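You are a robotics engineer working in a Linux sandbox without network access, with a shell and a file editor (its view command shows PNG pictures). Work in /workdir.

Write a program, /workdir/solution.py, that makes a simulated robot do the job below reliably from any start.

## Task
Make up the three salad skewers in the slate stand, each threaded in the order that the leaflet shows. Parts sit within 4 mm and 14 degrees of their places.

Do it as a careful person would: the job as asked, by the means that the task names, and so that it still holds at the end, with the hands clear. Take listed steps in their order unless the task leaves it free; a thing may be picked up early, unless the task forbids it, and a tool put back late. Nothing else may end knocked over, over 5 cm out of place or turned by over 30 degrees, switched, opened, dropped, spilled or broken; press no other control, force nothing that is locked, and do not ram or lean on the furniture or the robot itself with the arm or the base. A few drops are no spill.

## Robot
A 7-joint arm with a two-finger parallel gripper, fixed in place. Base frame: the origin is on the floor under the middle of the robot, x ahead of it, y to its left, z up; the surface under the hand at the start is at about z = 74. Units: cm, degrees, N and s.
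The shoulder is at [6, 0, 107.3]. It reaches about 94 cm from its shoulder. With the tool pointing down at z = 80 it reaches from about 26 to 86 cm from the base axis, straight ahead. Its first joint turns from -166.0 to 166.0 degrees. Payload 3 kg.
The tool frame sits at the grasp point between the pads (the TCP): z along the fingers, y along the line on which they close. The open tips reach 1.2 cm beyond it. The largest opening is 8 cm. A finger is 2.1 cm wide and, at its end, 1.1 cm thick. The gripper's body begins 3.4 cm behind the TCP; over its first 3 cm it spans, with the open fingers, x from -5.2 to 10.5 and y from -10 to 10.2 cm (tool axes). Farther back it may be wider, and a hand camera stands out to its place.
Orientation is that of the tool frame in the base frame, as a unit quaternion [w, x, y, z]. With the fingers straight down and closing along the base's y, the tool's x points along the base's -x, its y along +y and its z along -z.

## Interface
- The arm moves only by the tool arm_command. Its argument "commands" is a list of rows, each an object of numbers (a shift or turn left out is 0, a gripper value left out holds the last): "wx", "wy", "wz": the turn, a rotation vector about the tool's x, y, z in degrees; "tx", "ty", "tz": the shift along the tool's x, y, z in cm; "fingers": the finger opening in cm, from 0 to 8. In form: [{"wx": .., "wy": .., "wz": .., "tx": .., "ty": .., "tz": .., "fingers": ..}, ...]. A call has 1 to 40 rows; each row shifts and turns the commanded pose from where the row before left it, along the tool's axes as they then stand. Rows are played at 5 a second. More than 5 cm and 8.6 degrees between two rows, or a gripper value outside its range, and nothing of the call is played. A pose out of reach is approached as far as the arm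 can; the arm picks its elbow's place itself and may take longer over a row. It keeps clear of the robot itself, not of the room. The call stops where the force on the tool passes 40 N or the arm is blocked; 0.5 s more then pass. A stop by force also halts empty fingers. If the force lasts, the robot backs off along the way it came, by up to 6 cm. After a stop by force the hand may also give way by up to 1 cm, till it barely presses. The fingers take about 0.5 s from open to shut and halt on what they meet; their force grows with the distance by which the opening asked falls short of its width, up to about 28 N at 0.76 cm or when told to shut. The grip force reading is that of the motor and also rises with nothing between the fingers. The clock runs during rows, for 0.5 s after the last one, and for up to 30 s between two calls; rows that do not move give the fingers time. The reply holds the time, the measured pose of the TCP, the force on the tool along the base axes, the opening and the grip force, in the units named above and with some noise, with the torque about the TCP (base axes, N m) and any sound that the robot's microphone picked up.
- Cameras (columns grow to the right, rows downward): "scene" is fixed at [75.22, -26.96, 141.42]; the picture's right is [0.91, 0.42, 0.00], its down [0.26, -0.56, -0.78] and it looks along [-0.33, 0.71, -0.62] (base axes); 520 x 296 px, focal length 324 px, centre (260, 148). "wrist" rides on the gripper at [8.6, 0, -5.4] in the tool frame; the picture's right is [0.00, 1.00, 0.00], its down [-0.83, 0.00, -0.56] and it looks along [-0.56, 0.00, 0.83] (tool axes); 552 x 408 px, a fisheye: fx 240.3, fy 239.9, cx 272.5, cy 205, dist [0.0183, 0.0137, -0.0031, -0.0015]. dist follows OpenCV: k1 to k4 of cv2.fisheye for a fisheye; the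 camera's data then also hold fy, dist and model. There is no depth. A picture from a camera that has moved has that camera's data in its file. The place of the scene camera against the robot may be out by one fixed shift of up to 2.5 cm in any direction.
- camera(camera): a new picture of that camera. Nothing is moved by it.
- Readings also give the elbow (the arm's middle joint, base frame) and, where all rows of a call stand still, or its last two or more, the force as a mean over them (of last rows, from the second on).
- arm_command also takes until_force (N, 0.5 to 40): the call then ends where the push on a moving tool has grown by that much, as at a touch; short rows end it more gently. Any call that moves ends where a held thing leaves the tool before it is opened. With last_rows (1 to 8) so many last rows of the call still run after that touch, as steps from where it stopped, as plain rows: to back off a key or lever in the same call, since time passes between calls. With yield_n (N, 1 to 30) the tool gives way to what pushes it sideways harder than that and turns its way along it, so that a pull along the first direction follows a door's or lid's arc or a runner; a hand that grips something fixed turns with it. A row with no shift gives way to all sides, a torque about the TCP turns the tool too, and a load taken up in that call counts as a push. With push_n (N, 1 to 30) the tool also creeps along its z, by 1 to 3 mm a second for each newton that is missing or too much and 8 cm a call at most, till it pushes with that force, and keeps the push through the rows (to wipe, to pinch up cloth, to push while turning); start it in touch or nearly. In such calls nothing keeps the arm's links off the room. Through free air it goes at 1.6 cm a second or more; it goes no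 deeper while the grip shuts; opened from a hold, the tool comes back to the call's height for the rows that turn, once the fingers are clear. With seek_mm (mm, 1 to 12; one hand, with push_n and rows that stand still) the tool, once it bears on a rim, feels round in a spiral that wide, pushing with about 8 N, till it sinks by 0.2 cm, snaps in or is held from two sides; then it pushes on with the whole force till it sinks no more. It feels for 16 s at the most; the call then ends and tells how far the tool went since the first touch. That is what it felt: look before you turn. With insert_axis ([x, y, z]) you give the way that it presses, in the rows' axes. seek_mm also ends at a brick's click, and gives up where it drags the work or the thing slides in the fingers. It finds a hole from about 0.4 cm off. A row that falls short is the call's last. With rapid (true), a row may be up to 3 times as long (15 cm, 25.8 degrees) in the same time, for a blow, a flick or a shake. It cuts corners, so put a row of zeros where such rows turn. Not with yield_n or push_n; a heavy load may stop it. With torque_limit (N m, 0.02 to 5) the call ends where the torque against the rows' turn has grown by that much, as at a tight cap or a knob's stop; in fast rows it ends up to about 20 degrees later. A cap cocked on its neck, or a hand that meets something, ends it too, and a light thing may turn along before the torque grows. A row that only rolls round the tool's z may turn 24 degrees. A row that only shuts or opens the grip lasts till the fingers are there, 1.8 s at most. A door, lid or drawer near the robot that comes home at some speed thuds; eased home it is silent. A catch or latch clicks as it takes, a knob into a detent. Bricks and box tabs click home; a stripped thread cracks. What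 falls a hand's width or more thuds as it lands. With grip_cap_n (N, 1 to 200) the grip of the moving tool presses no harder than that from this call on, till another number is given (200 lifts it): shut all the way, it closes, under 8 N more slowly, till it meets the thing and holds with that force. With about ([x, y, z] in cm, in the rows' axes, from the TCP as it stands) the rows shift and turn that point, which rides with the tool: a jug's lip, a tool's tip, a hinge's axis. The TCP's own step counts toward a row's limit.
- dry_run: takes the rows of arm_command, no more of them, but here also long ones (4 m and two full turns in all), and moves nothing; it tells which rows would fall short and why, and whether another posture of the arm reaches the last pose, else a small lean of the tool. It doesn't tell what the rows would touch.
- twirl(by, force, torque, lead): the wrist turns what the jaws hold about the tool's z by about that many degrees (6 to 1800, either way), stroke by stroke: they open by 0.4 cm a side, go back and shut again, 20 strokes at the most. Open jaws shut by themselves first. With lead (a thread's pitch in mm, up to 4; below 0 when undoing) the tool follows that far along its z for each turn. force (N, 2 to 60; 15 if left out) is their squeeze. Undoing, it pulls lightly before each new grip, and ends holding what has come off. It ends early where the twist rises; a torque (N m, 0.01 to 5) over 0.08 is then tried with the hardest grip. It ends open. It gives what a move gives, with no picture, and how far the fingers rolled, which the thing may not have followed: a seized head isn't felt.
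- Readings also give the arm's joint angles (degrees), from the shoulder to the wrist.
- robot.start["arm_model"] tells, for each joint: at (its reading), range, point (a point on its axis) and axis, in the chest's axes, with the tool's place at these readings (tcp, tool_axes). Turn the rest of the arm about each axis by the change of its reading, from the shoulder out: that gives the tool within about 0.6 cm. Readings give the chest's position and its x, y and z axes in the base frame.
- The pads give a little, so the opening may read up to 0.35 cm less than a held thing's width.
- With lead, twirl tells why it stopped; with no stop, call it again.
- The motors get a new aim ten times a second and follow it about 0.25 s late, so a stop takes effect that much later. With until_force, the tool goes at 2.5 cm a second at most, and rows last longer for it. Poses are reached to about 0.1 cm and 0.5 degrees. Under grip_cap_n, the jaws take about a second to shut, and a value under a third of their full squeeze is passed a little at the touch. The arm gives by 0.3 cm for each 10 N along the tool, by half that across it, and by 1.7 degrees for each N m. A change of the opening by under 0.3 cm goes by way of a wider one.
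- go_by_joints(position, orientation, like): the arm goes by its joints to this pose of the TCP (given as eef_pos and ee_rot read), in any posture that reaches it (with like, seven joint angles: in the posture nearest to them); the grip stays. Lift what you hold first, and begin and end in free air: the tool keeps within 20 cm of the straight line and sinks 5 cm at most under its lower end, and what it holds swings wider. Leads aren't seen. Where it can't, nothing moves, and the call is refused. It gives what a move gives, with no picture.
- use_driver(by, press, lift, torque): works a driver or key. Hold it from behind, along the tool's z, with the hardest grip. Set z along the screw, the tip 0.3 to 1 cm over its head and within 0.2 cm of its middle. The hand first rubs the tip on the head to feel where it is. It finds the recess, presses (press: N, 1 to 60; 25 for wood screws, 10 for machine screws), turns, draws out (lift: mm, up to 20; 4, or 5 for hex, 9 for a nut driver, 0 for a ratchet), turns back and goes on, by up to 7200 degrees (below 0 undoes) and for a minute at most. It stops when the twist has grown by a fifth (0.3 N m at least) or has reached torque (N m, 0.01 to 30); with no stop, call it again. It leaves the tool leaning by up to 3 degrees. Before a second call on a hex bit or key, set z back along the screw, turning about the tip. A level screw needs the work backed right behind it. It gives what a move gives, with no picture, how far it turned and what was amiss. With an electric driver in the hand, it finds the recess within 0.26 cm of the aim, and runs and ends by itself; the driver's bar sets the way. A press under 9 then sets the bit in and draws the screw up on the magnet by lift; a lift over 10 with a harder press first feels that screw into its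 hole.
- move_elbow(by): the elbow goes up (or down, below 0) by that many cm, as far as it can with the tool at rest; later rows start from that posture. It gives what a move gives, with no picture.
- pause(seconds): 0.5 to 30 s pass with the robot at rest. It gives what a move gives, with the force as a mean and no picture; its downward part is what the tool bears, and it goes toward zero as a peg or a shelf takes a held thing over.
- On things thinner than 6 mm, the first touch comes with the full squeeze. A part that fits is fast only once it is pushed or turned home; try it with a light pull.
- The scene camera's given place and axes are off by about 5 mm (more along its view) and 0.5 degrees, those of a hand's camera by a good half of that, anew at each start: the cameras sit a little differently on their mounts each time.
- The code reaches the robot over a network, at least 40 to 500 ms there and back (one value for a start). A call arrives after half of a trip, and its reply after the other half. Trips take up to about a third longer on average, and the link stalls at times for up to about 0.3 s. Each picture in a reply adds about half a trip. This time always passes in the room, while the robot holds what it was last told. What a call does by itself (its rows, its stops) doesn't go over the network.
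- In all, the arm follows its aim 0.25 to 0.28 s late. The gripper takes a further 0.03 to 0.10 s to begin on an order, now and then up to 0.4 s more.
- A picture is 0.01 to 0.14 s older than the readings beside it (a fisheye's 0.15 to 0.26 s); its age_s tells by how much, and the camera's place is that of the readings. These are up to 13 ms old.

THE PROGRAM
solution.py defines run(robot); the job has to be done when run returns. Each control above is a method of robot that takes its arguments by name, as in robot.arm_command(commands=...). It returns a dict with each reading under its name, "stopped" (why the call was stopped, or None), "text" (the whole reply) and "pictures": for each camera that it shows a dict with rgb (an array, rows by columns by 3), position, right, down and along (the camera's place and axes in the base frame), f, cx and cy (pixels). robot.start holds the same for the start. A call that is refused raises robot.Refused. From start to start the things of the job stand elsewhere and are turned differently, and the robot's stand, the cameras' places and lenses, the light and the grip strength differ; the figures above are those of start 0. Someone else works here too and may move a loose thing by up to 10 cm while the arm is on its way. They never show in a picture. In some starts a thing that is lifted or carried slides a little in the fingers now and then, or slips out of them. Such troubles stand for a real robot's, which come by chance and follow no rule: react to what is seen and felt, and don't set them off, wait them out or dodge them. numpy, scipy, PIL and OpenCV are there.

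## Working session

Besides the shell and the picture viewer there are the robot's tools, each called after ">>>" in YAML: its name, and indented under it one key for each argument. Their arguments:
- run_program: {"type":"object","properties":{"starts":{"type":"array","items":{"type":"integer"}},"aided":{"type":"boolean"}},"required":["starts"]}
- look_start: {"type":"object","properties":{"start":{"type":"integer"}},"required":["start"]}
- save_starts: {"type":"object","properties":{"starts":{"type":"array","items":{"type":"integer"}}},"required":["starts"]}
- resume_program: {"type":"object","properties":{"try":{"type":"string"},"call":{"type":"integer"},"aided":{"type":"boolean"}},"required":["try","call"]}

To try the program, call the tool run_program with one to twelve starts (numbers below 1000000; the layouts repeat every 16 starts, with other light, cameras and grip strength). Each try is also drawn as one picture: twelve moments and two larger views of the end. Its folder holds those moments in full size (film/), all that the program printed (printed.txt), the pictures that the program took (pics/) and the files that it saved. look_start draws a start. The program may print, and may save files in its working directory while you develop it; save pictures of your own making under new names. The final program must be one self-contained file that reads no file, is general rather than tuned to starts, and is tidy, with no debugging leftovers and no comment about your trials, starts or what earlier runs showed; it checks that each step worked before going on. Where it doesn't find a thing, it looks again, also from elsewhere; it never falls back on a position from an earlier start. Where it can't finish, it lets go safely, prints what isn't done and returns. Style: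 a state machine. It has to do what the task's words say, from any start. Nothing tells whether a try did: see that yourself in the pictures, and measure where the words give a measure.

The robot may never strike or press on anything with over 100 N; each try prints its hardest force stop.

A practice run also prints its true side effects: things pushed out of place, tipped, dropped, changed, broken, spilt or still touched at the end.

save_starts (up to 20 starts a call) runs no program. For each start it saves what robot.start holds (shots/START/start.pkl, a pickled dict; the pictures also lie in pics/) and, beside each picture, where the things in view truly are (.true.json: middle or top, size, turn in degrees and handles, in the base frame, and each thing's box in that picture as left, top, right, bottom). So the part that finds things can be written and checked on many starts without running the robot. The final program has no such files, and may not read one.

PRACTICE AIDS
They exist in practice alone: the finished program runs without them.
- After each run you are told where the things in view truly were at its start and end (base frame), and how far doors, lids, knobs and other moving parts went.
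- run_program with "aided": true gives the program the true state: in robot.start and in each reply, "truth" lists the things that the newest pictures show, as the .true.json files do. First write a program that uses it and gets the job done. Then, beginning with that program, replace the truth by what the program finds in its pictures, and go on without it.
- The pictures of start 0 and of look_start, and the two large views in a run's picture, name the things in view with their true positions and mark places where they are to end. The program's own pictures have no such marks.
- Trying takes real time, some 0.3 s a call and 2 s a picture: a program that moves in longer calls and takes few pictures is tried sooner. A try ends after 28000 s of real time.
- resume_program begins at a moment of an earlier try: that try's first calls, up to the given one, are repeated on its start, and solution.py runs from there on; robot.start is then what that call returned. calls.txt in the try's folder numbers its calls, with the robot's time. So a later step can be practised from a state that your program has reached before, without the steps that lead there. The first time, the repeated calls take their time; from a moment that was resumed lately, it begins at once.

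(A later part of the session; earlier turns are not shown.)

```bash
cd /workdir; cat src/g_job.py | head -420
```

```text
# ---------------------------------------------------------------- the job

FOOD_GRIP = 10                      # N
TOUCH = 2.5                         # N
EMPTY_GAP = 0.08                    # fingers that shut further hold nothing
HOVER = 1.3                         # over a socket or a tip, before feeling for it
MOST_LEAN = 0.25                    # of a finished skewer's top piece from its socket
MOST_TROUBLES = 10                  # on the way to one skewer or piece
MOST_STATES = 400
STAND_LOOKS = ((-80, 0, 25.5), (-40, -30, 25), (0, -25, 25), (70, -10, 25), (130, 0, 25.5))    # yaw, pitch, distance
SURVEY_LOOKS = ((-19, 0, 97, 70, 0), (-22, 4, 97, 0, 0), (-14, -3, 97, 0, 0), (0, 8, 100, 0, -10),
                (16, -2, 100, 0, 0), (18, 12, 100, 0, -10), (34, 10, 100, 0, -10), (34, -4, 100, 0, 0),
                (46, 4, 100, 0, -10))                           # along and across the stand, z, yaw, pitch
SOCKET_SEARCH = ((0, 0, 0), (0.15, 0, 0), (-0.15, 0, 0), (0, 0.14, 0), (0, -0.14, 0), (0.15, 0.14, 0),
                 (0.15, -0.14, 0), (-0.15, 0.14, 0), (-0.15, -0.14, 0), (0.3, 0, 0), (-0.3, 0, 0), (0, 0, 10),
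                 (0, 0, -10), (0, 0, 20), (0, 0, -20), (0.45, 0, 0), (-0.45, 0, 0))
BORE_SEARCH = ((0, 0, 0), (0.17, 0, 0), (-0.17, 0, 0), (0, 0.15, 0), (0, -0.15, 0), (0.34, 0, 0),
               (-0.34, 0, 0))                                   # both: shift ahead, shift to the left, twist
ROD_IN_VIEW = np.array([1.5, 0.0, 4.5])                         # a tip's place in the tool frame for a look


class Job:
    """A state machine: each state is a method that gives the next state, or raises Trouble."""

    def __init__(self, robot):
        self.robot = robot
        self.arm = Arm(robot)
        self.scene = Scene()
        self.socket = 0             # that is worked on
        self.target = None          # the piece that is worked on
        self.held = None            # a piece or a skewer, in the tool frame
        self.put_pitch = 0.0        # at which the held piece can be set down
        self.slot = None            # of the holder, from which the held skewer came
        self.troubles = 0

    def run(self):
        state = self.find_stand
        for _ in range(MOST_STATES):
            try:
                state = state()
            except (Trouble, self.robot.Refused) as trouble:
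                print(f"{state.__name__}: {trouble}")
                self.troubles += 1
                state = self.recover
            if state is None or self.troubles > MOST_TROUBLES + (3 if self.held else 0):
                break
        self.finish()

    # ------------------------------------------------------------ moving and looking

    def go(self, goals, above=0.0, openings=None):
        """Go to the first of these poses that the arm can reach, or stop above it; gives its index."""
        arm = self.arm
        arm.raise_elbow()
        for index, goal in enumerate(goals):
            opening = None if openings is None else openings[index]
            load = finger_points(arm.gap, opening or arm.gap)
            if self.held:
                load = np.vstack([load, self.held.balls()])
            way = route(arm.pose, raised(goal, above), self.scene.solids(), load)
            if way and arm.can_follow(way + [goal]):
                arm.follow(way, opening=opening)
                return index
        raise Trouble("no free way for the arm")

    def look_from(self, goals):
        self.go(goals, openings=None if self.held else [8.0] * len(goals))
        return self.arm.look()

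    def free_poses(self, poses, extra_cost=0.0):
        return poses[ranked(poses, strain(poses, self.arm.pose, self.scene.solids()) + extra_cost)]

    def rod_views(self, skewer, row_yaw, pitches, variation):
        """Two views of a standing skewer: first slantwise, then square to its row."""
        for sides in (np.array([35, 145, 215, 325]) + variation, np.array([90, 270])):
            yaw, pitch = combinations(row_yaw + sides, np.array(pitches, float))
            wanted = pose_with(ROD_IN_VIEW, skewer.tip, yaw, pitch)
            poses = within_reach(wanted)
            cost = np.abs(pitch) / 15 + norm(poses - wanted) + np.abs(wrap(yaw - azimuth(poses))) / 100
            yield self.look_from(self.free_poses(poses, cost))

    def look_at_rod(self, skewer, row_yaw, stack=(), pitches=(0, -15, 15)):
        """Measure a standing skewer with a stack of pieces on it; gives it, or None, and the last view."""
        bare_from = HANDLE_LENGTH + 0.4 + sum(piece.kind.height for piece in stack)
        stacked = [piece.solid() for pieces in self.scene.stacks for piece in pieces]
        for variation in (0, -25):
            views, screens = [], []
            for view in self.rod_views(skewer, row_yaw, pitches, variation):
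                views.append(view)
                screens.append(stacked + ([self.arm.in_world(self.held).solid()] if self.held else []))
            measured = measure_skewer(views, skewer, bare_from, screens) or skewer_through(views, skewer, stack)
            if measured:
                break
        return measured, views[-1]

    def lower(self, depth, step):
        """Go down till the hand rests on something; gives how far it went."""
        start = self.arm.position[2]
        for _ in range(5):
            z = self.arm.position[2]
            rest = z - (start - depth)
            if rest < 0.2 or not self.arm.shift(-rest * UP, step, until_force=TOUCH) or z - self.arm.position[2] < 0.12:
                break
        return start - self.arm.position[2]

    def lower_to(self, goal, step):
        """Go down to a pose from above it; gives how far short of it the hand stays."""
        self.arm.trim(at_height(goal, self.arm.position[2]), within=0.08)
        depth = self.arm.position[2] - goal[2]
        return depth - self.lower(depth, step)

    def feel_in(self, point, target, pitch, hops, depth, enough):
        """Lower a point of the held thing onto a target, hop by hop, till it sinks in; tells whether it did."""
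        yaw = self.arm.pose[3]
        for ahead, left, twist in hops:
            aim = target + HOVER * UP + ahead * heading(yaw) + left * heading(yaw + 90)
            self.arm.follow([pose_with(point, aim, yaw + twist, pitch)], step=1.0)
            self.arm.trim(aim, point)
            sunk = self.lower(HOVER + depth, 0.17) - HOVER
            LOG("feel", float(ahead), float(left), float(twist), sunk, depth)
            if sunk > enough:
                self.arm.trim(at_height(aim, self.arm.place(point)[2]), point, within=0.1)
                return True
            self.lift(sunk + HOVER)
        return False

    def hover_skewer(self, slot):
        """Bring the held skewer upright over a slot, with its handle along it; gives the hand's pitch."""
        pitch = upright_pitch(self.held.axes[:, 2])
        yaws = slot.yaw - bearing(tool_axes(0.0, pitch) @ self.held.axes[:, 0]) + np.array([0, 180])
        self.go(self.free_poses(pose_with(self.held.foot, slot.top, yaws, pitch)), above=6.0)
        return pitch

    def stick_in(self, slot, pitch):
        if not self.feel_in(self.held.foot, slot.top, pitch, SOCKET_SEARCH, slot.top[2] - FOOT_Z, enough=1.1):
            raise Trouble("the handle doesn't find its slot")
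        self.let_go(2.5, 5.0)

    def lift(self, height):
        self.arm.follow([raised(self.arm.pose, height)], step=1.5)

    def let_go(self, opening, height):
        self.arm.grip(opening, FOOD_GRIP)
        self.held = None
        self.lift(height)

    # ------------------------------------------------------------ states: finding the things

    def wide_views(self):
        yield self.arm.look()
        yield View(self.robot.camera(camera="scene")["pictures"]["scene"])
        for yaw in (45, 70, 20, 95, -5, -30, -55, -80):
            yield self.look_from([pose(at_height(45 * heading(yaw), CLEAR_Z), yaw)])

    def find_stand(self):
        z = COUNTER_Z + PLATE_HEIGHT
        stand = next(filter(None, (find_stand(view, z) for view in self.wide_views())), None)
        if not stand:
            raise Trouble("the stand doesn't show")
        front = stand.yaw + 90 + 5 * self.troubles
        views = [self.look_from([looking_at(stand.top, front, 0, 30)])]
        stand = find_stand(views[0], z) or stand
        for yaw, pitch, distance in STAND_LOOKS:
            views.append(self.look_from([looking_at(stand.top, front + yaw, pitch, distance)]))
        result = calibrate(views, stand)
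        if not result:
            raise Trouble("the stand's sockets don't show plainly")
        self.arm.mount, self.scene.stand = result
        return self.survey

    def survey(self):
        scene, stand = self.scene, self.scene.stand
        front = stand.yaw + 90 + 5 * self.troubles
        views = [self.look_from([within_reach(unwound(pose(at_height(stand.point(u, v), z), front + yaw, pitch)))])
                 for u, v, z, yaw, pitch in SURVEY_LOOKS]
        if None in scene.planted:
            scene.holder = find_block(views[:4], stand.point(-23, 5), stand.yaw + 90, (14, 14, 90), HOLDER_SIZE)
            scene.spare = [Skewer.standing(scene.holder.point(k * HOLDER_PITCH), scene.holder.along)
                           for k in (-1, 0, 1) if scene.holder]
        scene.leaflet = find_leaflet(views[1:2] + views[3:6], stand.point(9, 29), stand.yaw) or scene.leaflet
        scene.board = find_block(views[2:], stand.point(33, 4), stand.yaw, (13, 13, 30), BOARD_SIZE) or scene.board
        if not scene.is_mapped():
            raise Trouble("the holder, the leaflet or the board doesn't show")
        scene.loose = scene.spot(views, stand.point(15, 13), (50, 29))
        LOG("survey", [(piece.name, round(piece.doubt, 2)) for piece in scene.loose])
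        return self.choose

    def choose(self):
        scene = self.scene
        if None in scene.planted:
            self.socket = scene.planted.index(None)
            return self.take_skewer
        heights = [len(stack) for stack in scene.stacks]
        if min(heights) < len(LAYERS):
            self.socket = heights.index(min(heights))
            name = LAYERS[min(heights)][self.socket]
            candidates = [piece for piece in scene.loose if piece.name == name]
            if not candidates:
                raise Trouble(f"no {name} is in sight")
            self.target = min(candidates, key=lambda piece: piece.doubt + 0.2 * piece.tries)
            return self.find_piece
        if False in scene.approved:
            self.socket = scene.approved.index(False)
            return self.inspect
        return None

    # ------------------------------------------------------------ states: a skewer

    def take_skewer(self):
        arm, scene = self.arm, self.scene
        if not scene.spare:
            raise Trouble("no skewer shows in the holder")
        guess = min(scene.spare, key=lambda skewer: norm(skewer.tip - SHOULDER))
        skewer, _ = self.look_at_rod(guess, scene.holder.yaw)
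        if not skewer:
            scene.spare.remove(guess)
            return self.take_skewer
        yaw, pitch = combinations(scene.holder.yaw + ROD_FACET * np.array([-1, 1, 15, 17]), np.arange(-35, 11, 5.0))
        poses = self.free_poses(pose_with(np.zeros(3), skewer.point(SKEWER_LENGTH - 1.7), yaw, pitch), np.abs(pitch) / 10)
        goal = poses[self.go(poses, above=4.0, openings=[2.0] * len(poses))]
        if self.lower_to(goal, 0.5) > 0.4:
            raise Trouble("the hand met something over the holder")
        arm.trim(goal[:3])
        arm.grip(0.0)
        scene.spare.remove(guess)
        if not EMPTY_GAP < arm.gap < 0.6:
            raise Trouble("the fingers missed the skewer")
        self.held, self.slot = arm.in_hand(skewer), replace(scene.holder, top=at_height(skewer.foot, scene.holder.top[2]))
        self.lift(5.0)
        return self.plant_skewer

    def plant_skewer(self):
        arm, socket = self.arm, self.scene.socket(self.socket)
        pitch = self.hover_skewer(socket)
        view = arm.look()
        pixel = plate_pixel(view, self.scene.stand, self.socket)
        if pixel is None or norm(view.on_level(pixel, socket.top[2]) - socket.top) > 0.3:
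            raise Trouble("the socket isn't where it was")
        held = measure_held_skewer(view.relative_to(arm.position, arm.axes), self.held)
        if not held:
            raise Trouble("the held skewer doesn't show")
        LOG("skewer", self.held.foot, held.foot - self.held.foot, held.tip - self.held.tip)
        self.held = held
        self.stick_in(socket, pitch)
        return self.check_skewer

    def return_skewer(self):
        self.stick_in(self.slot, self.hover_skewer(self.slot))
        return self.survey if any(self.scene.planted) else self.find_stand

    def check_skewer(self):
        scene = self.scene
        scene.planted[self.socket] = Skewer.standing(scene.socket(self.socket).top, scene.stand.along)
        scene.planted[self.socket], _ = self.look_at_rod(scene.planted[self.socket], scene.stand.yaw)
        if not scene.planted[self.socket]:
            raise Trouble("the skewer doesn't stand in its socket")
        self.troubles = 0
        return self.choose

    # ------------------------------------------------------------ states: a piece

    def find_piece(self):
        scene, guess = self.scene, self.target
        guess.tries += 1
        views = []
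        for count in (2, 4):
            while len(views) < count:
                views.append(self.look_from(lookouts(scene, self.arm.pose, guess.middle, views)))
            seen = scene.spot(views, guess.middle, (12, 12))
            near = [piece for piece in seen if piece.name == guess.name and norm(piece.middle - guess.middle) < 2]
            piece = near and measure_upright(views, guess.name, near[0].middle)
            if piece or not near:
                break
        else:
            piece = measure_tilted(views, guess.name, near[0].middle)
        scene.note(seen)
        if not near:
            scene.loose.remove(guess)
            LOG("gone", guess.name, guess.middle)
            return self.choose
        if not piece:
            raise Trouble(f"can't tell how the {guess.name} lies")
        guess.middle, guess.axes, guess.doubt = scene.rested(piece), piece.axes, 0.0
        scene.make_room(guess)
        LOG("piece", guess.name, guess.middle, guess.tilt, len(views), bore_evidence(views, piece))
        return self.take_piece

    def take_piece(self):
        arm, scene, piece = self.arm, self.scene, self.target
        options = grasps(scene, arm.pose, piece)
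        grasp = options[self.go([g.pose for g in options], above=4.0, openings=[g.opening for g in options])]
        LOG("grasp", grasp.pose, grasp.opening, grasp.put_pitch)
        view = arm.look()
        if outline_match(view, piece, edge_pixels(view, piece, 0.35), within=5) < 0.4:
            raise Trouble(f"the {piece.name} has moved")
        if self.lower_to(grasp.pose, 0.4) > 0.3:
            raise Trouble(f"the fingers met something beside the {piece.name}")
        held = arm.in_hand(piece)
        arm.grip(0.0, FOOD_GRIP)
        if abs(arm.gap + 0.1 - held.width(np.eye(3)[1])) > 0.4:
            arm.grip(grasp.opening, FOOD_GRIP)
            raise Trouble(f"the fingers missed the {piece.name}")
        self.held, self.put_pitch = held, grasp.put_pitch
        scene.loose.remove(piece)
        self.lift(3.0)
        return self.thread if np.isnan(grasp.put_pitch) else self.set_down

    def set_down(self):
        arm, scene = self.arm, self.scene
        pitch = upright_pitch(self.held.bore) if np.isnan(self.put_pitch) else self.put_pitch
        poses = resting_poses(scene, arm.pose, self.held, pitch)
        goal = poses[self.go(poses, above=3.0)]
        LOG("put", goal)
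        if self.lower_to(goal, 0.25) > 1.0:
            scene.loose.append(replace(arm.in_world(self.held), middle=at_height(goal, scene.board.top[2] + 1)))
            raise Trouble("the board isn't clear there")
        self.target = arm.in_world(self.held)
        scene.loose.append(self.target)
        self.let_go(arm.gap + 1.5, 4.0)
        if self.target.tries > 6:
            raise Trouble(f"the {self.target.name} won't stand upright")
        return self.find_piece

    def thread(self):
        arm, scene, socket = self.arm, self.scene, self.socket
        name, height = self.held.name, self.held.kind.height
        skewer, view = self.look_at_rod(scene.planted[socket], scene.stand.yaw, scene.stacks[socket],
                                        pitches=[upright_pitch(self.held.bore)])
        held = measure_held(view.relative_to(arm.position, arm.axes), self.held)
        if not skewer or not held:
            raise Trouble(f"the rod or the held {name} doesn't show")
        LOG("rod", skewer.tip - scene.socket(socket).top, "held", self.held.middle, held.middle - self.held.middle, np.degrees(Rotation.from_matrix(held.axes @ self.held.axes.T).as_rotvec()))
        scene.planted[socket], self.held = skewer, held
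        mouth, pitch = held.middle + held.bore * height / 2, upright_pitch(held.bore)
        depth = threading_depth(scene, pose_with(mouth, skewer.tip, arm.pose[3], pitch), scene.seat(socket, name))
        if not self.feel_in(mouth, skewer.tip, pitch, BORE_SEARCH, depth, enough=height):
            raise Trouble(f"the tip doesn't find the bore of the {name}")
        self.target = held
        self.let_go(arm.gap + 2.0, TIP_Z + 4 - arm.position[2])
        return self.check_piece

    def check_piece(self):
        scene = self.scene
        seat = scene.seat(self.socket, self.target.name)
        share = coverage(self.arm.look(), seat)
        LOG("check", share)
        if share < 0.5:
            views = self.rod_views(scene.planted[self.socket], scene.stand.yaw, (0, -15, 15), 0)
            if min([coverage(view, seat) for view in views]) < 0.4:
                raise Trouble(f"the {seat.name} isn't on its skewer")
        scene.stacks[self.socket].append(seat)
        self.troubles = 0
        return self.choose

    # ------------------------------------------------------------ states: a finished skewer

    def inspect(self):
        """The top piece is at its height only if all below it are there, and over the socket only if the rod is upright."""
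        scene, socket = self.scene, self.scene.socket(self.socket)
        top, skewer = scene.stacks[self.socket][-1], scene.planted[self.socket]
        views = list(self.rod_views(skewer, socket.yaw, (0, -15, 15), -10 * (self.troubles % 3)))
        top = measure_upright(views, top.name, top.middle, with_bore=False)
        if not top or abs(top.middle[2] - scene.stacks[self.socket][-1].middle[2]) > 0.5:
            raise Trouble("the top piece isn't at its height")
        lean = (top.middle - socket.top) @ socket.across
        LOG("inspect", top.name, float((top.middle - socket.top) @ socket.along), float(lean), float(top.middle[2] - scene.stacks[self.socket][-1].middle[2]))
        if abs(lean) > MOST_LEAN + 0.03 * self.troubles:
            self.troubles += 1
            return self.straighten
        scene.approved[self.socket] = True
        self.troubles = 0
        return self.choose

    def straighten(self):
        """Pinch the tip of a skewer that leans in its socket, so that it stands on its handle again."""
        socket = self.scene.socket(self.socket)
        tip = at_height(socket.top, TIP_Z - 0.2)
        poses = self.free_poses(pose_with(np.zeros(3), tip, socket.yaw + ROD_FACET * np.array([-1, 1, 15, 17]), 0.0))
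        goal = poses[self.go(poses, above=3.5, openings=[3.5] * len(poses))]
        if self.lower_to(goal, 0.4) > 0.4:
            raise Trouble("the hand met something over the skewer")
        self.arm.trim(goal[:3])
        self.arm.grip(0.0, FOOD_GRIP / 2)
        self.let_go(2.5, 4.0)
        return self.inspect

    # ------------------------------------------------------------ after a trouble, and the end

    def recover(self):
        arm, scene = self.arm, self.scene
        arm.play([{"tx": 0.0}] * 5)
        slipped = self.held and arm.gap < EMPTY_GAP
        if slipped or not self.held and arm.gap < 1:
            self.held = None
            arm.grip(2.5)
        arm.rise(TIP_Z + 4)
        arm.untwist()
        if isinstance(self.held, Skewer):
            return self.plant_skewer if self.troubles % 2 else self.return_skewer
        if self.held:
            return self.set_down
        if not scene.stand:
            return self.find_stand
        return self.survey if slipped or self.troubles % 2 == 0 or not scene.is_mapped() else self.choose

    def finish(self):
        with contextlib.suppress(Trouble, self.robot.Refused):
            if self.held:
                self.lower(self.arm.position[2] - COUNTER_Z, 0.5)
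                self.arm.grip(min(self.arm.gap + 2.0, 8.0))
            self.arm.rise(CLEAR_Z)
        for index, side in enumerate(("left", "middle", "right")):
            missing = ["the skewer"] * (not self.scene.planted[index])
            missing += [layer[index] for layer in LAYERS[len(self.scene.stacks[index]):]]
            if missing:
                print(f"Not done: the {side} socket lacks {', '.join(missing)}.")
            elif not self.scene.approved[index]:
                print(f"Not done: the {side} skewer could not be confirmed complete and upright.")
```

```bash
cd /workdir; tail -8 src/g_job.py; cat src/e_arm.py; cat t52.py
```

```text
            elif not self.scene.approved[index]:
                print(f"Not done: the {side} skewer could not be confirmed complete and upright.")
        if all(self.scene.approved):
            print("The three skewers are made up.")


def run(robot):
    Job(robot).run()


# ---------------------------------------------------------------- poses, reach and clearance
# A pose is (x, y, z, yaw, pitch): the fingers point down, the hand camera looks towards yaw,
# and pitch leans the fingers that way. Arrays of poses have one pose in a row.

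SHOULDER = np.array([6.0, 0.0, 107.3])
UPPER_ARM, FOREARM = 32.7, 39.3
WRIST_BACK, WRIST_ASIDE = 20.7, 8.8
NEAREST, REACH, FULL_STRETCH = 24.0, 70.5, 72.0     # from the shoulder to the wrist
YAW_RANGE = (-95.0, 185.0)          # counted from the direction in which the arm points
CLEAR_Z = COUNTER_Z + 30.0          # at which the hand is above all things
CAMERA_PLACE = np.array([8.6, 0.0, -5.4])
CAMERA_SIGHT = unit([-0.56, 0.0, 0.83])

BODY_BALLS = np.array(                                                  # x, y, z and radius in the tool frame
    [(0, y, -7.5, 5.3) for y in (-5.7, 5.7)] + [(0, y, -6.7, 3.3) for y in (-1.5, 0, 1.5)]      # housing
    + [(x, y, -4.4, 1.0) for x in (-1.2, 1.2) for y in (-9, -1.5, 0, 1.5, 9)]                   # its face
    + [(x, 0, z, 1.8) for x in (4, 6.3, 8.8) for z in (-5.6, -8.0)]                             # camera
    + [(-3.6, y, z, 1.8) for y in (-0.7, 0.7) for z in (-5.4, -7.5)]                            # box on its back
    + [(x, -7.5, -13, 2.6) for x in (-1.3, 1.3)] + [(0, 8.5, -11.3, 2.0)]                       # handle and plug
    + [(0, 0, z, 4.7) for z in (-12, -16, -20)])                                                # last link


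def pose(position, yaw, pitch=0.0):
    position = np.asarray(position, float)
    angles = [np.broadcast_to(a, position.shape[:-1])[..., None] for a in (yaw, pitch)]
    return np.concatenate([position, *angles], -1)


def raised(poses, height):
    return poses + height * np.eye(5)[2]


def tool_axes(yaw, pitch):
    yaw, pitch = np.broadcast_arrays(np.asarray(yaw, float), np.radians(pitch))
    y = heading(yaw + 90)
    z = heading(yaw) * np.sin(pitch)[..., None] - UP * np.cos(pitch)[..., None]
    return np.stack([np.cross(y, z), y, z], -1)


def pose_with(point, target, yaw, pitch):
    """The poses that bring a point of the tool frame to a target."""
    offset = (tool_axes(yaw, pitch) @ np.asarray(point, float)[..., None])[..., 0]
    return unwound(pose(target - offset, yaw, pitch))


def azimuth(poses):
    return np.degrees(np.arctan2(poses[..., 1] - SHOULDER[1], poses[..., 0] - SHOULDER[0]))


def unwound(poses):
    """The same poses, with the yaw at which the last joint is nearest the middle of its range."""
    middle = azimuth(poses) + np.mean(YAW_RANGE)
    return pose(poses[..., :3], middle + wrap(poses[..., 3] - middle), poses[..., 4])


def wrist_of(poses):
    """The wrist's place, and the forearm's dip below the level, with the elbow up."""
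    z = tool_axes(poses[..., 3], poses[..., 4])[..., 2]
    flange = poses[..., :3] - WRIST_BACK * z
    inward = -heading(azimuth(flange))
    wrist = flange + WRIST_ASIDE * unit(inward - z * (inward * z).sum(-1, keepdims=True))
    length = norm(wrist - SHOULDER)
    cosine = (FOREARM ** 2 + length ** 2 - UPPER_ARM ** 2) / (2 * FOREARM * length)
    dip = np.arccos(np.clip(cosine, -1, 1)) + np.arcsin((SHOULDER - wrist)[..., 2] / length)
    return wrist, np.degrees(dip) + 12


def stretch(poses):
    return norm(wrist_of(poses)[0] - SHOULDER)


def wrist_bend(poses):
    """The angle by which the hand points further down than the forearm; the wrist can flip over near 0."""
    wrist, dip = wrist_of(poses)
    z = tool_axes(poses[..., 3], poses[..., 4])[..., 2]
    return np.degrees(np.arctan2(-z[..., 2], (z * heading(azimuth(wrist))).sum(-1))) - dip


def reachable(poses):
    length, turned = stretch(poses), poses[..., 3] - azimuth(poses)
    return ((length > NEAREST) & (length < FULL_STRETCH) & (wrist_bend(poses) > 3)
            & (turned > YAW_RANGE[0]) & (turned < YAW_RANGE[1]))


def within_reach(poses, slack=1.5):
    """The same poses, moved in or out if they are at or beyond an end of the arm's reach."""
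    length = stretch(poses)
    excess = length - np.clip(length, NEAREST + slack, REACH - slack)
    return pose(poses[..., :3] - 1.05 * excess[..., None] * heading(azimuth(poses)), poses[..., 3], poses[..., 4])


def looking_at(target, yaw, pitch, distance):
    return within_reach(pose_with(CAMERA_PLACE + distance * CAMERA_SIGHT, target, yaw, pitch))


def finger_points(*openings):
    """Points on the fingers, as balls without a radius; each opening may be an array."""
    thickness = {1.2: 1.1, 0.0: 1.2, -1.5: 1.9, -3.0: 2.6}
    shut = np.array([(x, side * out * thick, z, 0.0) for side in (-1, 1) for x in (-1.05, 0, 1.05)
                     for z, thick in thickness.items() for out in (0.001, 1)])
    apart = np.sign(shut) * [0, 0.5, 0, 0]
    return np.concatenate([shut + apart * np.asarray(opening)[..., None, None] for opening in openings], -2)


def ball_clearance(centres, radii, solids, floor=COUNTER_Z):
    room = centres[..., 2] - floor - radii
    low, high = centres.reshape(-1, 3).min(0), centres.reshape(-1, 3).max(0)
    for solid in solids:
        if solid.distance((low + high) / 2) < norm(high - low) / 2 + np.max(radii) + 3:
            room = np.minimum(room, solid.distance(centres) - radii)
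    return room.min(-1)


def tool_clearance(poses, balls, solids, floor=COUNTER_Z):
    """The least distance from balls (x, y, z, radius) of the tool frame to the floor and the solids."""
    centres = poses[:, None, :3] + balls[..., :3] @ tool_axes(poses[:, 3], poses[:, 4]).transpose(0, 2, 1)
    return ball_clearance(centres, balls[..., 3], solids, floor)


def body_clearance(poses, solids):
    """The same for the gripper's body, the camera, the wrist and the forearm."""
    wrist, dip = wrist_of(poses)
    dip = np.radians(dip)[:, None]
    back = UP * np.sin(dip) - heading(azimuth(wrist)) * np.cos(dip)
    side = heading(azimuth(wrist) + 90)
    centres = np.stack([wrist + a * back + b * side for a in (0, 6, 12, 20) for b in (-7, -2.5, 2.5, 7)], 1)
    return np.minimum(tool_clearance(poses, BODY_BALLS, solids), ball_clearance(centres, 5.3, solids))


def poses_between(a, b, step, turn_step):
    """Poses from a (left out) to b; the first and the last step are short."""
    n = int(np.ceil(max(norm((b - a)[:3]) / step, norm((b - a)[3:]) / turn_step, 1e-6)))
    shares = np.r_[0.5, np.ones(n - 1), 0.5] if n > 1 else np.ones(1)
    return a + (b - a) * (np.cumsum(shares) / shares.sum())[:, None]


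# ---------------------------------------------------------------- the robot

class Trouble(Exception):
    """A step did not work out."""


class Arm:
    def __init__(self, robot):
        self.robot = robot
        self.mount = np.zeros(6)
        self.read(robot.start)

    def read(self, reply):
        w, x, y, z = reply["ee_rot"]
        self.position = np.array(reply["eef_pos"], float)
        self.axes = Rotation.from_quat([x, y, z, w]).as_matrix()
        self.gap = reply["finger_gap"]
        self.joints = np.array(reply["joint angles"], float)
        expected = azimuth(self.position) - self.joints[6]
        yaw = expected + wrap(bearing(self.axes[:, 1]) - 90 - expected)
        pitch = np.degrees(np.arctan2(self.axes[:, 2] @ heading(yaw), -self.axes[2, 2]))
        self.pose = pose(self.position, yaw, pitch)

    def play(self, rows, **options):
        """Play rows; gives the reason if they were stopped."""
        for first in range(0, len(rows), 40):
            reply = self.robot.arm_command(commands=rows[first:first + 40], **options)
            self.read(reply)
            if reply["stopped"]:
                return reply["stopped"]
        return None

    def rows_along(self, way, step=4.6, turn_step=8.0):
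        rows, position, axes = [], self.position, self.axes
        for a, b in zip([self.pose, *way], way):
            for p in poses_between(a, b, step, turn_step):
                next_axes = tool_axes(p[3], p[4])
                spin = np.degrees(Rotation.from_matrix(axes.T @ next_axes).as_rotvec())
                spin *= min(1.0, 1.06 * turn_step / (norm(spin) + 1e-9))
                values = np.r_[(p[:3] - position) @ axes, spin]
                rows.append(dict(zip(("tx", "ty", "tz", "wx", "wy", "wz"), map(float, values))))
                position, axes = p[:3], axes @ turn(spin)
        return rows

    def follow(self, way, step=4.6, opening=None):
        rows = self.rows_along(way, step) + [{"tx": 0.0}] * 2
        if opening is not None:
            rows[0]["fingers"] = float(opening)
        stopped = self.play(rows)
        if stopped:
            raise Trouble(f"a move was stopped: {stopped}")
        if norm((self.pose - way[-1]) / [1.5, 1.5, 1.5, 3, 3]) > 1:
            raise Trouble("a move fell short")

    def can_follow(self, way):
        return "would fall short" not in self.robot.dry_run(commands=self.rows_along(way, 15.0, 25.0)[:40])

    def shift(self, by, step=2.0, **options):
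        """Go straight without turning; gives the reason if it was stopped."""
        n = int(np.ceil(norm(by) / step + 1e-6))
        row = dict(zip(("tx", "ty", "tz"), map(float, by @ self.axes / n)))
        return self.play([row] * n, **options)

    def rise(self, z):
        """Go straight up to a height, as far as the arm can."""
        if self.position[2] < z:
            self.shift((z - self.position[2]) * UP)

    def raise_elbow(self):
        """Bring the elbow back on top if it has swung aside."""
        if abs(self.joints[2]) > 25:
            with contextlib.suppress(self.robot.Refused):
                self.read(self.robot.move_elbow(by=20))

    def untwist(self):
        """Take up the plain posture, high over the counter, if the wrist or the shoulder has flipped over."""
        if max(abs(self.joints[2]), abs(self.joints[4])) > 100:
            self.rise(CLEAR_Z)
            yaw = float(azimuth(self.pose))
            x, y, z, w = Rotation.from_matrix(tool_axes(yaw, 0.0)).as_quat().tolist()
            self.read(self.robot.go_by_joints(position=at_height(SHOULDER + 42 * heading(yaw), CLEAR_Z).tolist(),
                                              orientation=[w, x, y, z], like=[yaw, -15, 0, 140, 0, 55, 0]))

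    def place(self, point):
        """Where a point of the tool frame is now."""
        return self.position + self.axes @ point

    def in_world(self, thing):
        return moved(thing, self.position, self.axes)

    def in_hand(self, thing):
        """A thing in the tool frame, centred between the fingers."""
        middle = (thing.middle - self.position) @ self.axes
        return replace(thing, middle=middle * [1, 0, 1], axes=self.axes.T @ thing.axes)

    def trim(self, target, point=np.zeros(3), within=0.05):
        """Bring a point of the tool frame exactly to a target close by."""
        for _ in range(7):
            error = target - self.place(point)
            if norm(error[:2]) < within and abs(error[2]) < 2 * within:
                return
            if self.shift(error, 0.5):
                raise Trouble("the hand met something")

    def grip(self, opening, force=200):
        self.play([{"fingers": float(opening)}, {"tx": 0.0}, {"tx": 0.0}], grip_cap_n=force)

    def look(self):
        return View(self.robot.camera(camera="wrist")["pictures"]["wrist"], self.mount, self.gap)
# true layouts -> /tmp/true{s}.pkl ; grasps with a full stand
from dev import *
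S.LOG=lambda *a:None
NAMES={'cucumber':'cucumber','carrot':'carrot','cheese':'cheese','tomato':'tomato','olive':'olive'}
def full(sc):
    sc.spare=[]; sc.planted=[Skewer.standing(sc.socket(k).top,sc.stand.along) for k in range(3)]; sc.stacks=[[],[],[]]
    for L in LAYERS:
        for k in range(3): sc.stacks[k].append(sc.seat(k,L[k]))
def layout(s):
    sc=pickle.load(open(f'/tmp/scene{s}.pkl','rb')); out=[]
    ds=[d for d in sorted(glob.glob('runs/0*_start*')) if int(d.split('start')[1])%16==s and os.path.exists(d+'/log.pkl') and int(d[5:8])>=9]
    for d in ds:
        for n,k,rep in pickle.load(open(d+'/log.pkl','rb'))[:170]:
            for t in rep.get('truth') or []:
                nm=[x for x in NAMES if x in t['name']]; c=np.array(t['centre'])
                if nm and c[2]<76.8 and 'chunk' in t['name']+'chunk'*any(w in t['name'] for w in('cube','cherry','black olive')) and not any(norm(p.middle-c)<1.5 for p in out) and any(norm((q.middle-c)[:2])<1.5 for q in sc.loose):
                    out.append(Piece(nm[0],c,turn(t['yaw']*UP)@turn([t['tilt'],0,0])))
    sc.loose=out; return sc
if __name__=='__main__':
  for s in range(16):
    sc=layout(s); pickle.dump(sc,open(f'/tmp/true{s}.pkl','wb')); full(sc); line=[]
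    for p in sc.loose:
        u,v=(p.middle-sc.stand.top)@sc.stand.along,(p.middle-sc.stand.top)@sc.stand.across; D=np.hypot(max(abs(u)-8,0),v)
        if D<14:
            G=grasps(sc,pose([40,40,95],45,0),p)
            line.append('%s uv %.1f %.1f D %.1f tilt %d -> %s'%(p.name,u,v,D,p.tilt,'NONE' if not G else 'yaw %.0f pitch %.0f put %.0f room %.1f'%(*G[0].pose[3:],G[0].put_pitch,body_clearance(G[0].pose[None],sc.solids(p))[0])))
    print(s,len(sc.loose),*line,sep='\n     ' if line else ' ')
```

```bash
cd /workdir; cat src/c_survey.py; cat src/d_fine.py
```

```text
# ---------------------------------------------------------------- board, holder and leaflet

def find_rectangle(views, guess, yaw, leeway, size, lean=90.0, dark=False):
    """The middle, yaw and edge contrast (0 to 1) of a light or dark rectangle at the height of guess."""
    half = np.array(size[:2]) / 2
    marks = np.linspace(-0.85, 0.85, 7)
    rim = np.array([[s, m] for s in (-1, 1) for m in marks] + [[m, s] for s in (-1, 1) for m in marks])
    outward = np.trunc(rim)
    greys = [view.rgb.mean(-1) for view in views]

    def brightness(points):
        return np.ma.array([view.sample(points, grey) for view, grey in zip(views, greys)],
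                           mask=[~view.shows(points) for view in views])

    def score(poses, fineness):
        middle = np.c_[poses[:, :2], np.full(len(poses), guess[2])][:, None]
        right = heading(poses[:, 2])[:, None]
        up = heading(poses[:, 2] + 90)[:, None] * np.sin(np.radians(lean)) + UP * np.cos(np.radians(lean))
        inner, outer = (brightness(middle + flat[:, :1] * right + flat[:, 1:] * up)
                        for flat in (rim * half + side * outward * max(0.8 * fineness, 0.2) for side in (-1, 1)))
        in_each_view = np.tanh((inner - outer) / 30).mean(0).filled(0)
        without_glare = np.tanh((inner.min(0) - outer.min(0)) / 30).filled(0)
        return (in_each_view + without_glare).mean(1) / (-2 if dark else 2)

    (x, y, yaw), contrast = best_on_grid(score, [*guess[:2], yaw], leeway, (1.0, 1.0, 55 / norm(half)))
    return np.array([x, y, guess[2]]), yaw, contrast


def find_block(views, guess, yaw, leeway, size):
    top, yaw, contrast = find_rectangle(views, at_height(guess, COUNTER_Z + size[2]), yaw, leeway, size)
    return Block(top, yaw, size) if contrast > 0.4 else None


def find_leaflet(views, guess, yaw):
    """The leaflet and the room behind it, found by its black panel."""
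    panel, yaw, contrast = find_rectangle(views, at_height(guess, PANEL_Z), yaw, (13, 13, 30), PANEL_SIZE,
                                          LEAFLET_LEAN, dark=True)
    if contrast < 0.6:
        return None
    right = heading(yaw)
    up = turn(-LEAFLET_LEAN * right) @ UP
    back = np.cross(up, right)
    middle = panel - PANEL_PLACE[0] * right - PANEL_PLACE[1] * up + 12 * back
    return Solid(middle, np.array([right, back, up]).T, np.array([LEAFLET_SIZE[0], 24, LEAFLET_SIZE[1]]) / 2)


# ---------------------------------------------------------------- pieces

@dataclass(frozen=True)
class Kind:
    shape: str
    radius: float
    height: float
    end_radius: float
    hues: tuple = None

    def tint(self, view):
        """How much each pixel has the colour of this kind, from 0 to 1."""
        h, s, v = view.hsv
        if self.hues is None:
            around = cv2.morphologyEx(v, cv2.MORPH_CLOSE, np.ones((71, 71), np.uint8))
            dark = np.maximum(ramp(v, 70, 50), ramp(v / (around + 1), 0.66, 0.5))
            green = ramp((view.rgb[..., 1] - view.rgb[..., 0]) / (v + 10), 0.02, 0.12)
            return dark * (1 - green) * ramp(s * v, 45, 30)
        low, high, pale = self.hues
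        return ramp(np.minimum(h - low, high - h), -1.5, 1.5) * ramp(s, 0.7 * pale, 1.3 * pale) * ramp(s * v, 4, 15)


KINDS = {
    "cucumber": Kind("disc", 1.7, 1.4, 1.7, (68, 150, 0.14)),
    "carrot": Kind("disc", 1.3, 1.3, 1.3, (17, 37, 0.42)),
    "cheese": Kind("cube", 1.0, 2.0, 1.0, (39, 58, 0.3)),
    "tomato": Kind("ball", 1.3, 2.3, 0.6, (-20, 16, 0.42)),
    "olive": Kind("ball", 0.95, 2.1, 0.5),
}


def spot_pieces(views, middle, yaw, half, board, screens, names=tuple(KINDS)):
    """Name, place and score of each piece that the views agree on, in a rectangle on the counter."""
    cell = 0.25
    u, v = grid(span(half[0], cell), span(half[1], cell))
    ground = at_height(middle, 0) + u * heading(yaw) + v * heading(yaw + 90)
    on_board = board.outside(ground) < 0
    tints = [np.stack([view.tint(name) for name in names], -1) for view in views]
    scores = np.zeros(ground.shape[:2] + (len(names),))
    for floor, where in ((COUNTER_Z, ~on_board), (board.top[2], on_board)):
        points = ground + (floor + 1.0) * UP
        total, count = 0.0, 0.0
        for view, tint in zip(views, tints):
            seen = view.shows(points) & (view.origin[2] - floor > 0.4 * norm(points - view.origin))
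            for screen in screens:
                seen &= ~screen.hides(points, view.origin)
            total = total + seen[..., None] * view.sample(points, tint).reshape(scores.shape)
            count = count + seen[..., None]
        agreed = (total / np.maximum(count, 1)) ** 2 * (count >= min(2, len(views)))
        for k, name in enumerate(names):
            r = norm(np.dstack(grid(span(4, cell), span(4, cell)))) - KINDS[name].radius
            core, ring = r < -0.15, (r > 1.0) & (r < 1.8)
            scores[where, k] = cv2.filter2D(agreed[..., k], -1, core / core.sum() - ring / ring.sum())[where]
    found = []
    while scores.max() > 0.45:
        row, col, k = np.unravel_index(scores.argmax(), scores.shape)
        floor = board.top[2] if on_board[row, col] else COUNTER_Z
        found.append((names[k], ground[row, col] + (floor + 1.0) * UP, scores[row, col, k]))
        scores[norm(ground - ground[row, col]) < KINDS[names[k]].radius + 1.0] = 0
    return found


# ---------------------------------------------------------------- the exact lie of a piece

EDGE_RAYS = 60


@dataclass(eq=False)
class Piece:
    """A piece of food; the last column of axes runs along its bore."""
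    name: str
    middle: np.ndarray
    axes: np.ndarray = field(default_factory=lambda: np.eye(3))
    doubt: float = 0.0              # that it is there at all, from 0 to 1
    tries: int = 0

    @property
    def kind(self):
        return KINDS[self.name]

    @property
    def bore(self):
        return self.axes[:, 2] * (1 if self.axes[2, 2] >= 0 else -1)

    @property
    def tilt(self):
        return float(np.degrees(np.arccos(min(self.bore[2], 1.0))))

    def surface(self):
        return self.middle + surface_points(self.kind) @ self.axes.T

    def width(self, direction):
        return np.ptp(direction @ self.surface().T, axis=-1)

    def solid(self):
        kind = self.kind
        return Solid(self.middle, self.axes, np.array([kind.radius, kind.radius, kind.height / 2]))

    def distance(self, points):
        q = (points - self.middle) @ self.axes
        radius = norm(surface_points(self.kind)[:, :2]).max()
        d = np.stack([norm(q[..., :2]) - radius, np.abs(q[..., 2]) - self.kind.height / 2], -1)
        return norm(np.maximum(d, 0)) + np.minimum(d.max(-1), 0)

    def balls(self):
        return np.r_[self.middle, norm(surface_points(self.kind)).max()][None]

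    def changed(self, by):
        return replace(self, middle=self.middle + by[:3], axes=turn(by[3:]) @ self.axes)


@functools.lru_cache
def surface_points(kind):
    if kind.shape == "cube":
        return np.array(list(itertools.product((-1, 1), repeat=3))) * kind.radius
    levels = np.array([-1, 1] if kind.shape == "disc" else [-1, -0.8, -0.55, -0.28, 0, 0.28, 0.55, 0.8, 1])
    radii = np.sqrt(kind.radius ** 2 - (kind.radius ** 2 - kind.end_radius ** 2) * levels ** 2)
    return np.vstack([r * heading(np.arange(0, 360, 15.0)) + level * kind.height / 2 * UP
                      for r, level in zip(radii, levels)])


def upright_pitch(axis):
    """The pitch of the hand at which a line with this direction in the tool frame is upright."""
    return wrap(np.degrees(np.arctan2(axis[..., 0], axis[..., 2])), 180)


def axes_along(bore):
    side = unit(np.cross(bore, [0.62, 0.78, 0.09]))
    return np.stack([side, np.cross(bore, side), bore], -1)


def outside_outline(view, piece, pixels):
    """How many pixels each of these pixels lies outside the piece's outline in a view."""
    corners = view.project(piece.surface())
    corners = corners[cv2.convexHull(corners.astype(np.float32), returnPoints=False)[:, 0]]
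    sides = unit(np.roll(corners, -1, 0) - corners)
    normals = np.c_[sides[:, 1], -sides[:, 0]]
    return (pixels @ normals.T - (corners * normals).sum(1)).max(1)


def edge_pixels(view, piece, leeway):
    """The piece's edge as the view shows it, within so many cm of the outline that is expected."""
    middle = view.project(piece.middle)
    per_cm = view.focal[0] / norm(piece.middle - view.origin)
    radii = np.arange(0, (1.8 * piece.kind.radius + leeway) * per_cm + 6, 0.5)
    rays = heading(np.arange(EDGE_RAYS) * 360.0 / EDGE_RAYS)[:, None, :2]
    pixels = middle + rays * radii[:, None]
    tint = read_pixels(view.tint(piece.name), pixels)
    colour = np.log(read_pixels(view.rgb, pixels) + 25)
    step = norm(ndimage.gaussian_filter1d(colour, 1.2, axis=1, order=1))
    inner, outer = (ndimage.uniform_filter1d(np.roll(tint, shift, 1), 5, axis=1) for shift in (5, -5))
    near = np.abs(outside_outline(view, piece, pixels.reshape(-1, 2))).reshape(tint.shape) < leeway * per_cm
    strength = step * inner * (1 - 0.85 * outer) * near
    peak = strength.argmax(1)
    weights = (np.abs(np.arange(len(radii)) - peak[:, None]) <= 3) * step ** 2
    found = middle + rays[:, 0] * ((weights @ radii) / (weights.sum(1) + 1e-12))[:, None]
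    return found[(strength.max(1) > 0.03) & view.shows_pixels(found)]


def bore_contrast(view, mouths, normals):
    """How much darker than all around it a view is at places where a bore may open."""
    ring = heading(np.arange(0, 360, 30.0))
    marks = np.vstack([0.38 * ring, 0.11 * ring[::2]])
    shade = np.log(view.sample(mouths[..., None, :] + marks @ np.swapaxes(axes_along(normals), -1, -2), view.hsv[2]) + 8)
    return shade[..., :12].reshape(shade.shape[:-1] + (4, 3)).mean(-1).min(-1) - shade[..., 12:].mean(-1)


def facing_end(view, piece):
    """The mouth of the bore that is turned to the camera, its direction, and how squarely it is."""
    facing = piece.bore @ unit(view.origin - piece.middle)
    normal = piece.bore * np.sign(facing)
    return piece.middle + normal * piece.kind.height / 2, normal, abs(facing)


def bore_pixel(view, piece, leeway=0.35):
    """Where the bore's mouth shows, or None."""
    mouth, normal, facing = facing_end(view, piece)
    if facing < 0.25:
        return None
    u, v = grid(span(leeway, 0.035), span(leeway, 0.035))
    points = mouth + np.concatenate([u, v], -1) @ axes_along(normal)[:, :2].T
    contrast = bore_contrast(view, points, normal)
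    if contrast.max() < 0.08:
        return None
    weights = np.maximum(contrast - 0.6 * contrast.max(), 0)
    return view.project(np.tensordot(weights, points, 2) / weights.sum())


def fitted(piece, views, edges, mouths, trust):
    """The piece moved to match edges and mouths; trust is how far each of its six values may be off."""
    def errors(x):
        moved = piece.changed(x * trust)
        parts = [outside_outline(view, moved, edge) / 1.2 for view, edge in zip(views, edges)]
        parts += [np.tile(view.project(facing_end(view, moved)[0]) - uv, 4) / 0.8
                  for view, uv in zip(views, mouths) if uv is not None]
        return np.concatenate(parts + [x])

    trust = np.asarray(trust, float)
    fit = least_squares(errors, np.zeros(6), loss="cauchy", max_nfev=30, ftol=1e-4)
    return piece.changed(fit.x * trust), fit.cost


def likely_bore(views, piece):
    """The direction from a round piece's middle in which the views show a mouth most plainly."""
    k = np.arange(3000) + 0.5
    z = 1 - 2 * k / len(k)
    normals = heading(137.508 * k) * np.sqrt(1 - z * z)[:, None] + z[:, None] * UP
    scores = 0.0
    for view in views:
        facing = normals @ unit(view.origin - piece.middle)
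        ends = normals * np.sign(facing)[:, None]
        contrast = bore_contrast(view, piece.middle + ends * piece.kind.height / 2, ends)
        scores = scores + np.clip(contrast - 0.1, -0.1, 0.5) * ramp(np.abs(facing), 0.15, 0.4)
    return normals[scores.argmax()]


def outline_match(view, piece, edge, within=1.6):
    """The share of a piece's outline along which the view shows its edge, within so many pixels."""
    return (np.abs(outside_outline(view, piece, edge)) < within).sum() / EDGE_RAYS


def bore_evidence(views, piece):
    """From below 0 (views that face the bore show none) to 1 for each view that shows it plainly."""
    total = 0.0
    for view in views:
        mouth, normal, facing = facing_end(view, piece)
        if facing > 0.2:
            total += (np.clip(bore_contrast(view, mouth, normal), 0, 0.3) - 0.05) * 4 * ramp(facing, 0.2, 0.5)
    return total


def best_fit(views, starts, edges, trust, with_bore=False):
    results = []
    for start in starts:
        mouths = [bore_pixel(view, start) if with_bore else None for view in views]
        piece, cost = fitted(start, views, edges, mouths, trust)
        results.append((cost - (15 * bore_evidence(views, piece) if with_bore else 0), piece))
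    return min(results, key=lambda result: result[0])[1]


def measure_upright(views, name, place, with_bore=True):
    """The piece near a place, if it stands with its bore upright; else None."""
    trust = (1, 1, 0.5, 0.01, 0.01, 45)
    starts = [Piece(name, place, turn(yaw * UP)) for yaw in ((0, 30, 60) if name == "cheese" else (0,))]
    piece = best_fit(views, starts, [edge_pixels(view, starts[0], 1.0) for view in views], trust)
    edges = [edge_pixels(view, piece, 0.35) for view in views]
    piece = best_fit(views, [piece], edges, trust, with_bore)
    match = np.mean([outline_match(view, piece, edge) for view, edge in zip(views, edges)])
    if not with_bore:
        LOG("top match", float(match))
        return piece if match > 0.4 else None
    return piece if match > 0.62 and bore_evidence(views, piece) > 0.6 * len(views) else None


def measure_tilted(views, name, place):
    """The piece near a place, however it lies; None if the views show no such piece."""
    trust = (1, 1, 0.5, 45, 45, 45)
    flat = [turn(yaw * UP) for yaw in ((0, 30, 60) if name == "cheese" else (0,))]
    leaning = [turn(tilt * heading(yaw)) for tilt, yaws in ((90, range(0, 180, 45)), (40, range(0, 360, 90)))
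               for yaw in yaws]
    edges = [edge_pixels(view, Piece(name, place), 1.3) for view in views]
    piece = best_fit(views, [Piece(name, place, axes) for axes in flat + leaning], edges, trust)
    edges = [edge_pixels(view, piece, 0.35) for view in views]
    piece = best_fit(views, [piece], edges, trust)
    if name == "cheese":
        guesses = [np.roll(piece.axes, k, 1) for k in range(3)]
    else:
        guesses = [piece.axes, axes_along(likely_bore(views, piece))]
    piece = best_fit(views, [Piece(name, piece.middle, axes) for axes in guesses], edges, trust, with_bore=True)
    match = np.mean([outline_match(view, piece, edge) for view, edge in zip(views, edges)])
    return piece if match > 0.55 else None


def measure_held(view, piece):
    """A held piece, which may have slid along its bore, as a view in the tool's frame shows it; or None."""
    origin, level = np.zeros(3), turn(upright_pitch(piece.bore) * np.eye(3)[1])
    view, piece = view.relative_to(origin, level), moved(piece, origin, level.T)
    slid = [replace(piece, middle=piece.middle + slide * UP) for slide in np.arange(-0.1, 1.25, 0.1)]
    piece = max(slid, key=lambda guess: coverage(view, guess, 0.95) + outline_match(view, guess, edge_pixels(view, guess, 0.3)))
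    piece, _ = fitted(piece, [view], [edge_pixels(view, piece, 0.3)], [bore_pixel(view, piece)], (0, 0.3, 0.3, 0, 0, 2))
    return moved(piece, origin, level) if coverage(view, piece) > 0.4 else None


def coverage(view, piece, scale=0.7):
    """The share of the view's pixels inside a piece's outline that have its colour."""
    points = piece.middle + scale * (piece.surface() - piece.middle)
    return float(view.sample(points, view.tint(piece.name)).mean())


# ---------------------------------------------------------------- skewers

@dataclass(eq=False)
class Skewer:
    """The first column of axes runs across the flat handle, the last from the handle to the tip."""
    middle: np.ndarray
    axes: np.ndarray

    @classmethod
    def between(cls, foot, tip, flat):
        up = unit(tip - foot)
        flat = unit(flat - up * (flat @ up))
        return cls((foot + tip) / 2, np.stack([flat, np.cross(up, flat), up], -1))

    @classmethod
    def standing(cls, place, flat):
        return cls.between(at_height(place, FOOT_Z), at_height(place, TIP_Z), flat)

    def point(self, from_foot):
        return self.middle + (from_foot - SKEWER_LENGTH / 2) * self.axes[:, 2]

    @property
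    def foot(self):
        return self.point(0.0)

    @property
    def tip(self):
        return self.point(SKEWER_LENGTH)

    def solid(self):
        return Solid(self.middle, self.axes, np.array([0.3, 0.3, SKEWER_LENGTH / 2]))

    def balls(self):
        return np.array([np.r_[self.point(length), 0.7] for length in np.arange(0.5, SKEWER_LENGTH)])


def rod_likeness(strip, radius):
    """For each pixel: how much an upright bar around it differs from both sides and has an edge on each."""
    def beside(image, shift):
        return np.roll(image, -shift, 1), np.roll(image, shift, 1)

    differs = np.minimum(*(norm(strip - side) for side in beside(strip, radius + 8)))
    edge = np.tanh(norm(ndimage.gaussian_filter(strip, (1.5, 1.5, 0), order=(0, 1, 0))) / 1.5)
    edged = np.mean(beside(edge, radius), 0) - np.mean(beside(edge, radius + 8), 0)
    return (ndimage.uniform_filter1d(np.tanh(differs / 20), 2 * radius + 1, axis=1) + edged) / 2


def rod_offsets(view, skewer, bare_from, screens):
    """A direction across the view, and how far that way the rod's foot and tip lie; None if no rod shows."""
    cell = 0.025
    side = unit(np.cross(skewer.axes[:, 2], view.origin - skewer.tip))
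    lengths = np.arange(bare_from, SKEWER_LENGTH - 0.7, 0.1)
    line = skewer.point(lengths[:, None])
    seen = view.shows(line)
    for screen in screens:
        seen &= ~screen.hides(line, view.origin)
    if seen.sum() < 10:
        return None
    across = span(1.8, cell)
    strip = view.sample(line[seen, None] + across[:, None] * side, smooth=True)
    bar = rod_likeness(strip, round(ROD_RADIUS / cell))
    foot, tip = grid(span(0.6, 0.05), span(1.2, cell))
    columns = (foot + (tip - foot) * lengths[seen] / SKEWER_LENGTH - across[0]) / cell
    scores = ndimage.map_coordinates(bar, np.broadcast_arrays(np.arange(len(bar)), columns), order=1).mean(-1)
    scores = scores - np.median(scores) - 0.25 * foot[..., 0] ** 2
    if scores.max() < 0.15:
        return None
    weights = np.maximum(scores - 0.9 * scores.max(), 0)[..., None]
    return side, np.array([(weights * end).sum() for end in (foot, tip)]) / weights.sum()


def measure_skewer(views, skewer, bare_from, screens):
    """A standing skewer as two views from different sides show it; None if one of them doesn't."""
    for _ in range(2):
        found = [rod_offsets(view, skewer, bare_from, hiding) for view, hiding in zip(views, screens)]
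        if any(f is None for f in found):
            return None
        sides, offsets = (np.array(column) for column in zip(*found))
        foot, tip = np.c_[np.linalg.lstsq(sides[:, :2], offsets, rcond=None)[0].T, np.zeros(2)]
        skewer = Skewer.between(skewer.foot + foot, skewer.tip + tip, skewer.axes[:, 0])
    return skewer


def skewer_through(views, skewer, stack):
    """A skewer with little bare rod, from the place of its top piece; None if that doesn't tell."""
    top = len(stack) > 2 and measure_upright(views, stack[-1].name, stack[-1].middle, with_bore=False)
    if not top or norm(top.middle - stack[-1].middle) > 0.8:
        return None
    return Skewer.between(skewer.foot, skewer.foot + SKEWER_LENGTH * unit(top.middle - skewer.foot), skewer.axes[:, 0])


def measure_held_skewer(view, skewer):
    """A held skewer as a view in the tool's frame shows it; None if it doesn't."""
    found = rod_offsets(view, skewer, 0.5, ())
    if not found:
        return None
    side, offsets = found
    return replace(skewer, middle=skewer.middle + offsets.mean() * side)
```

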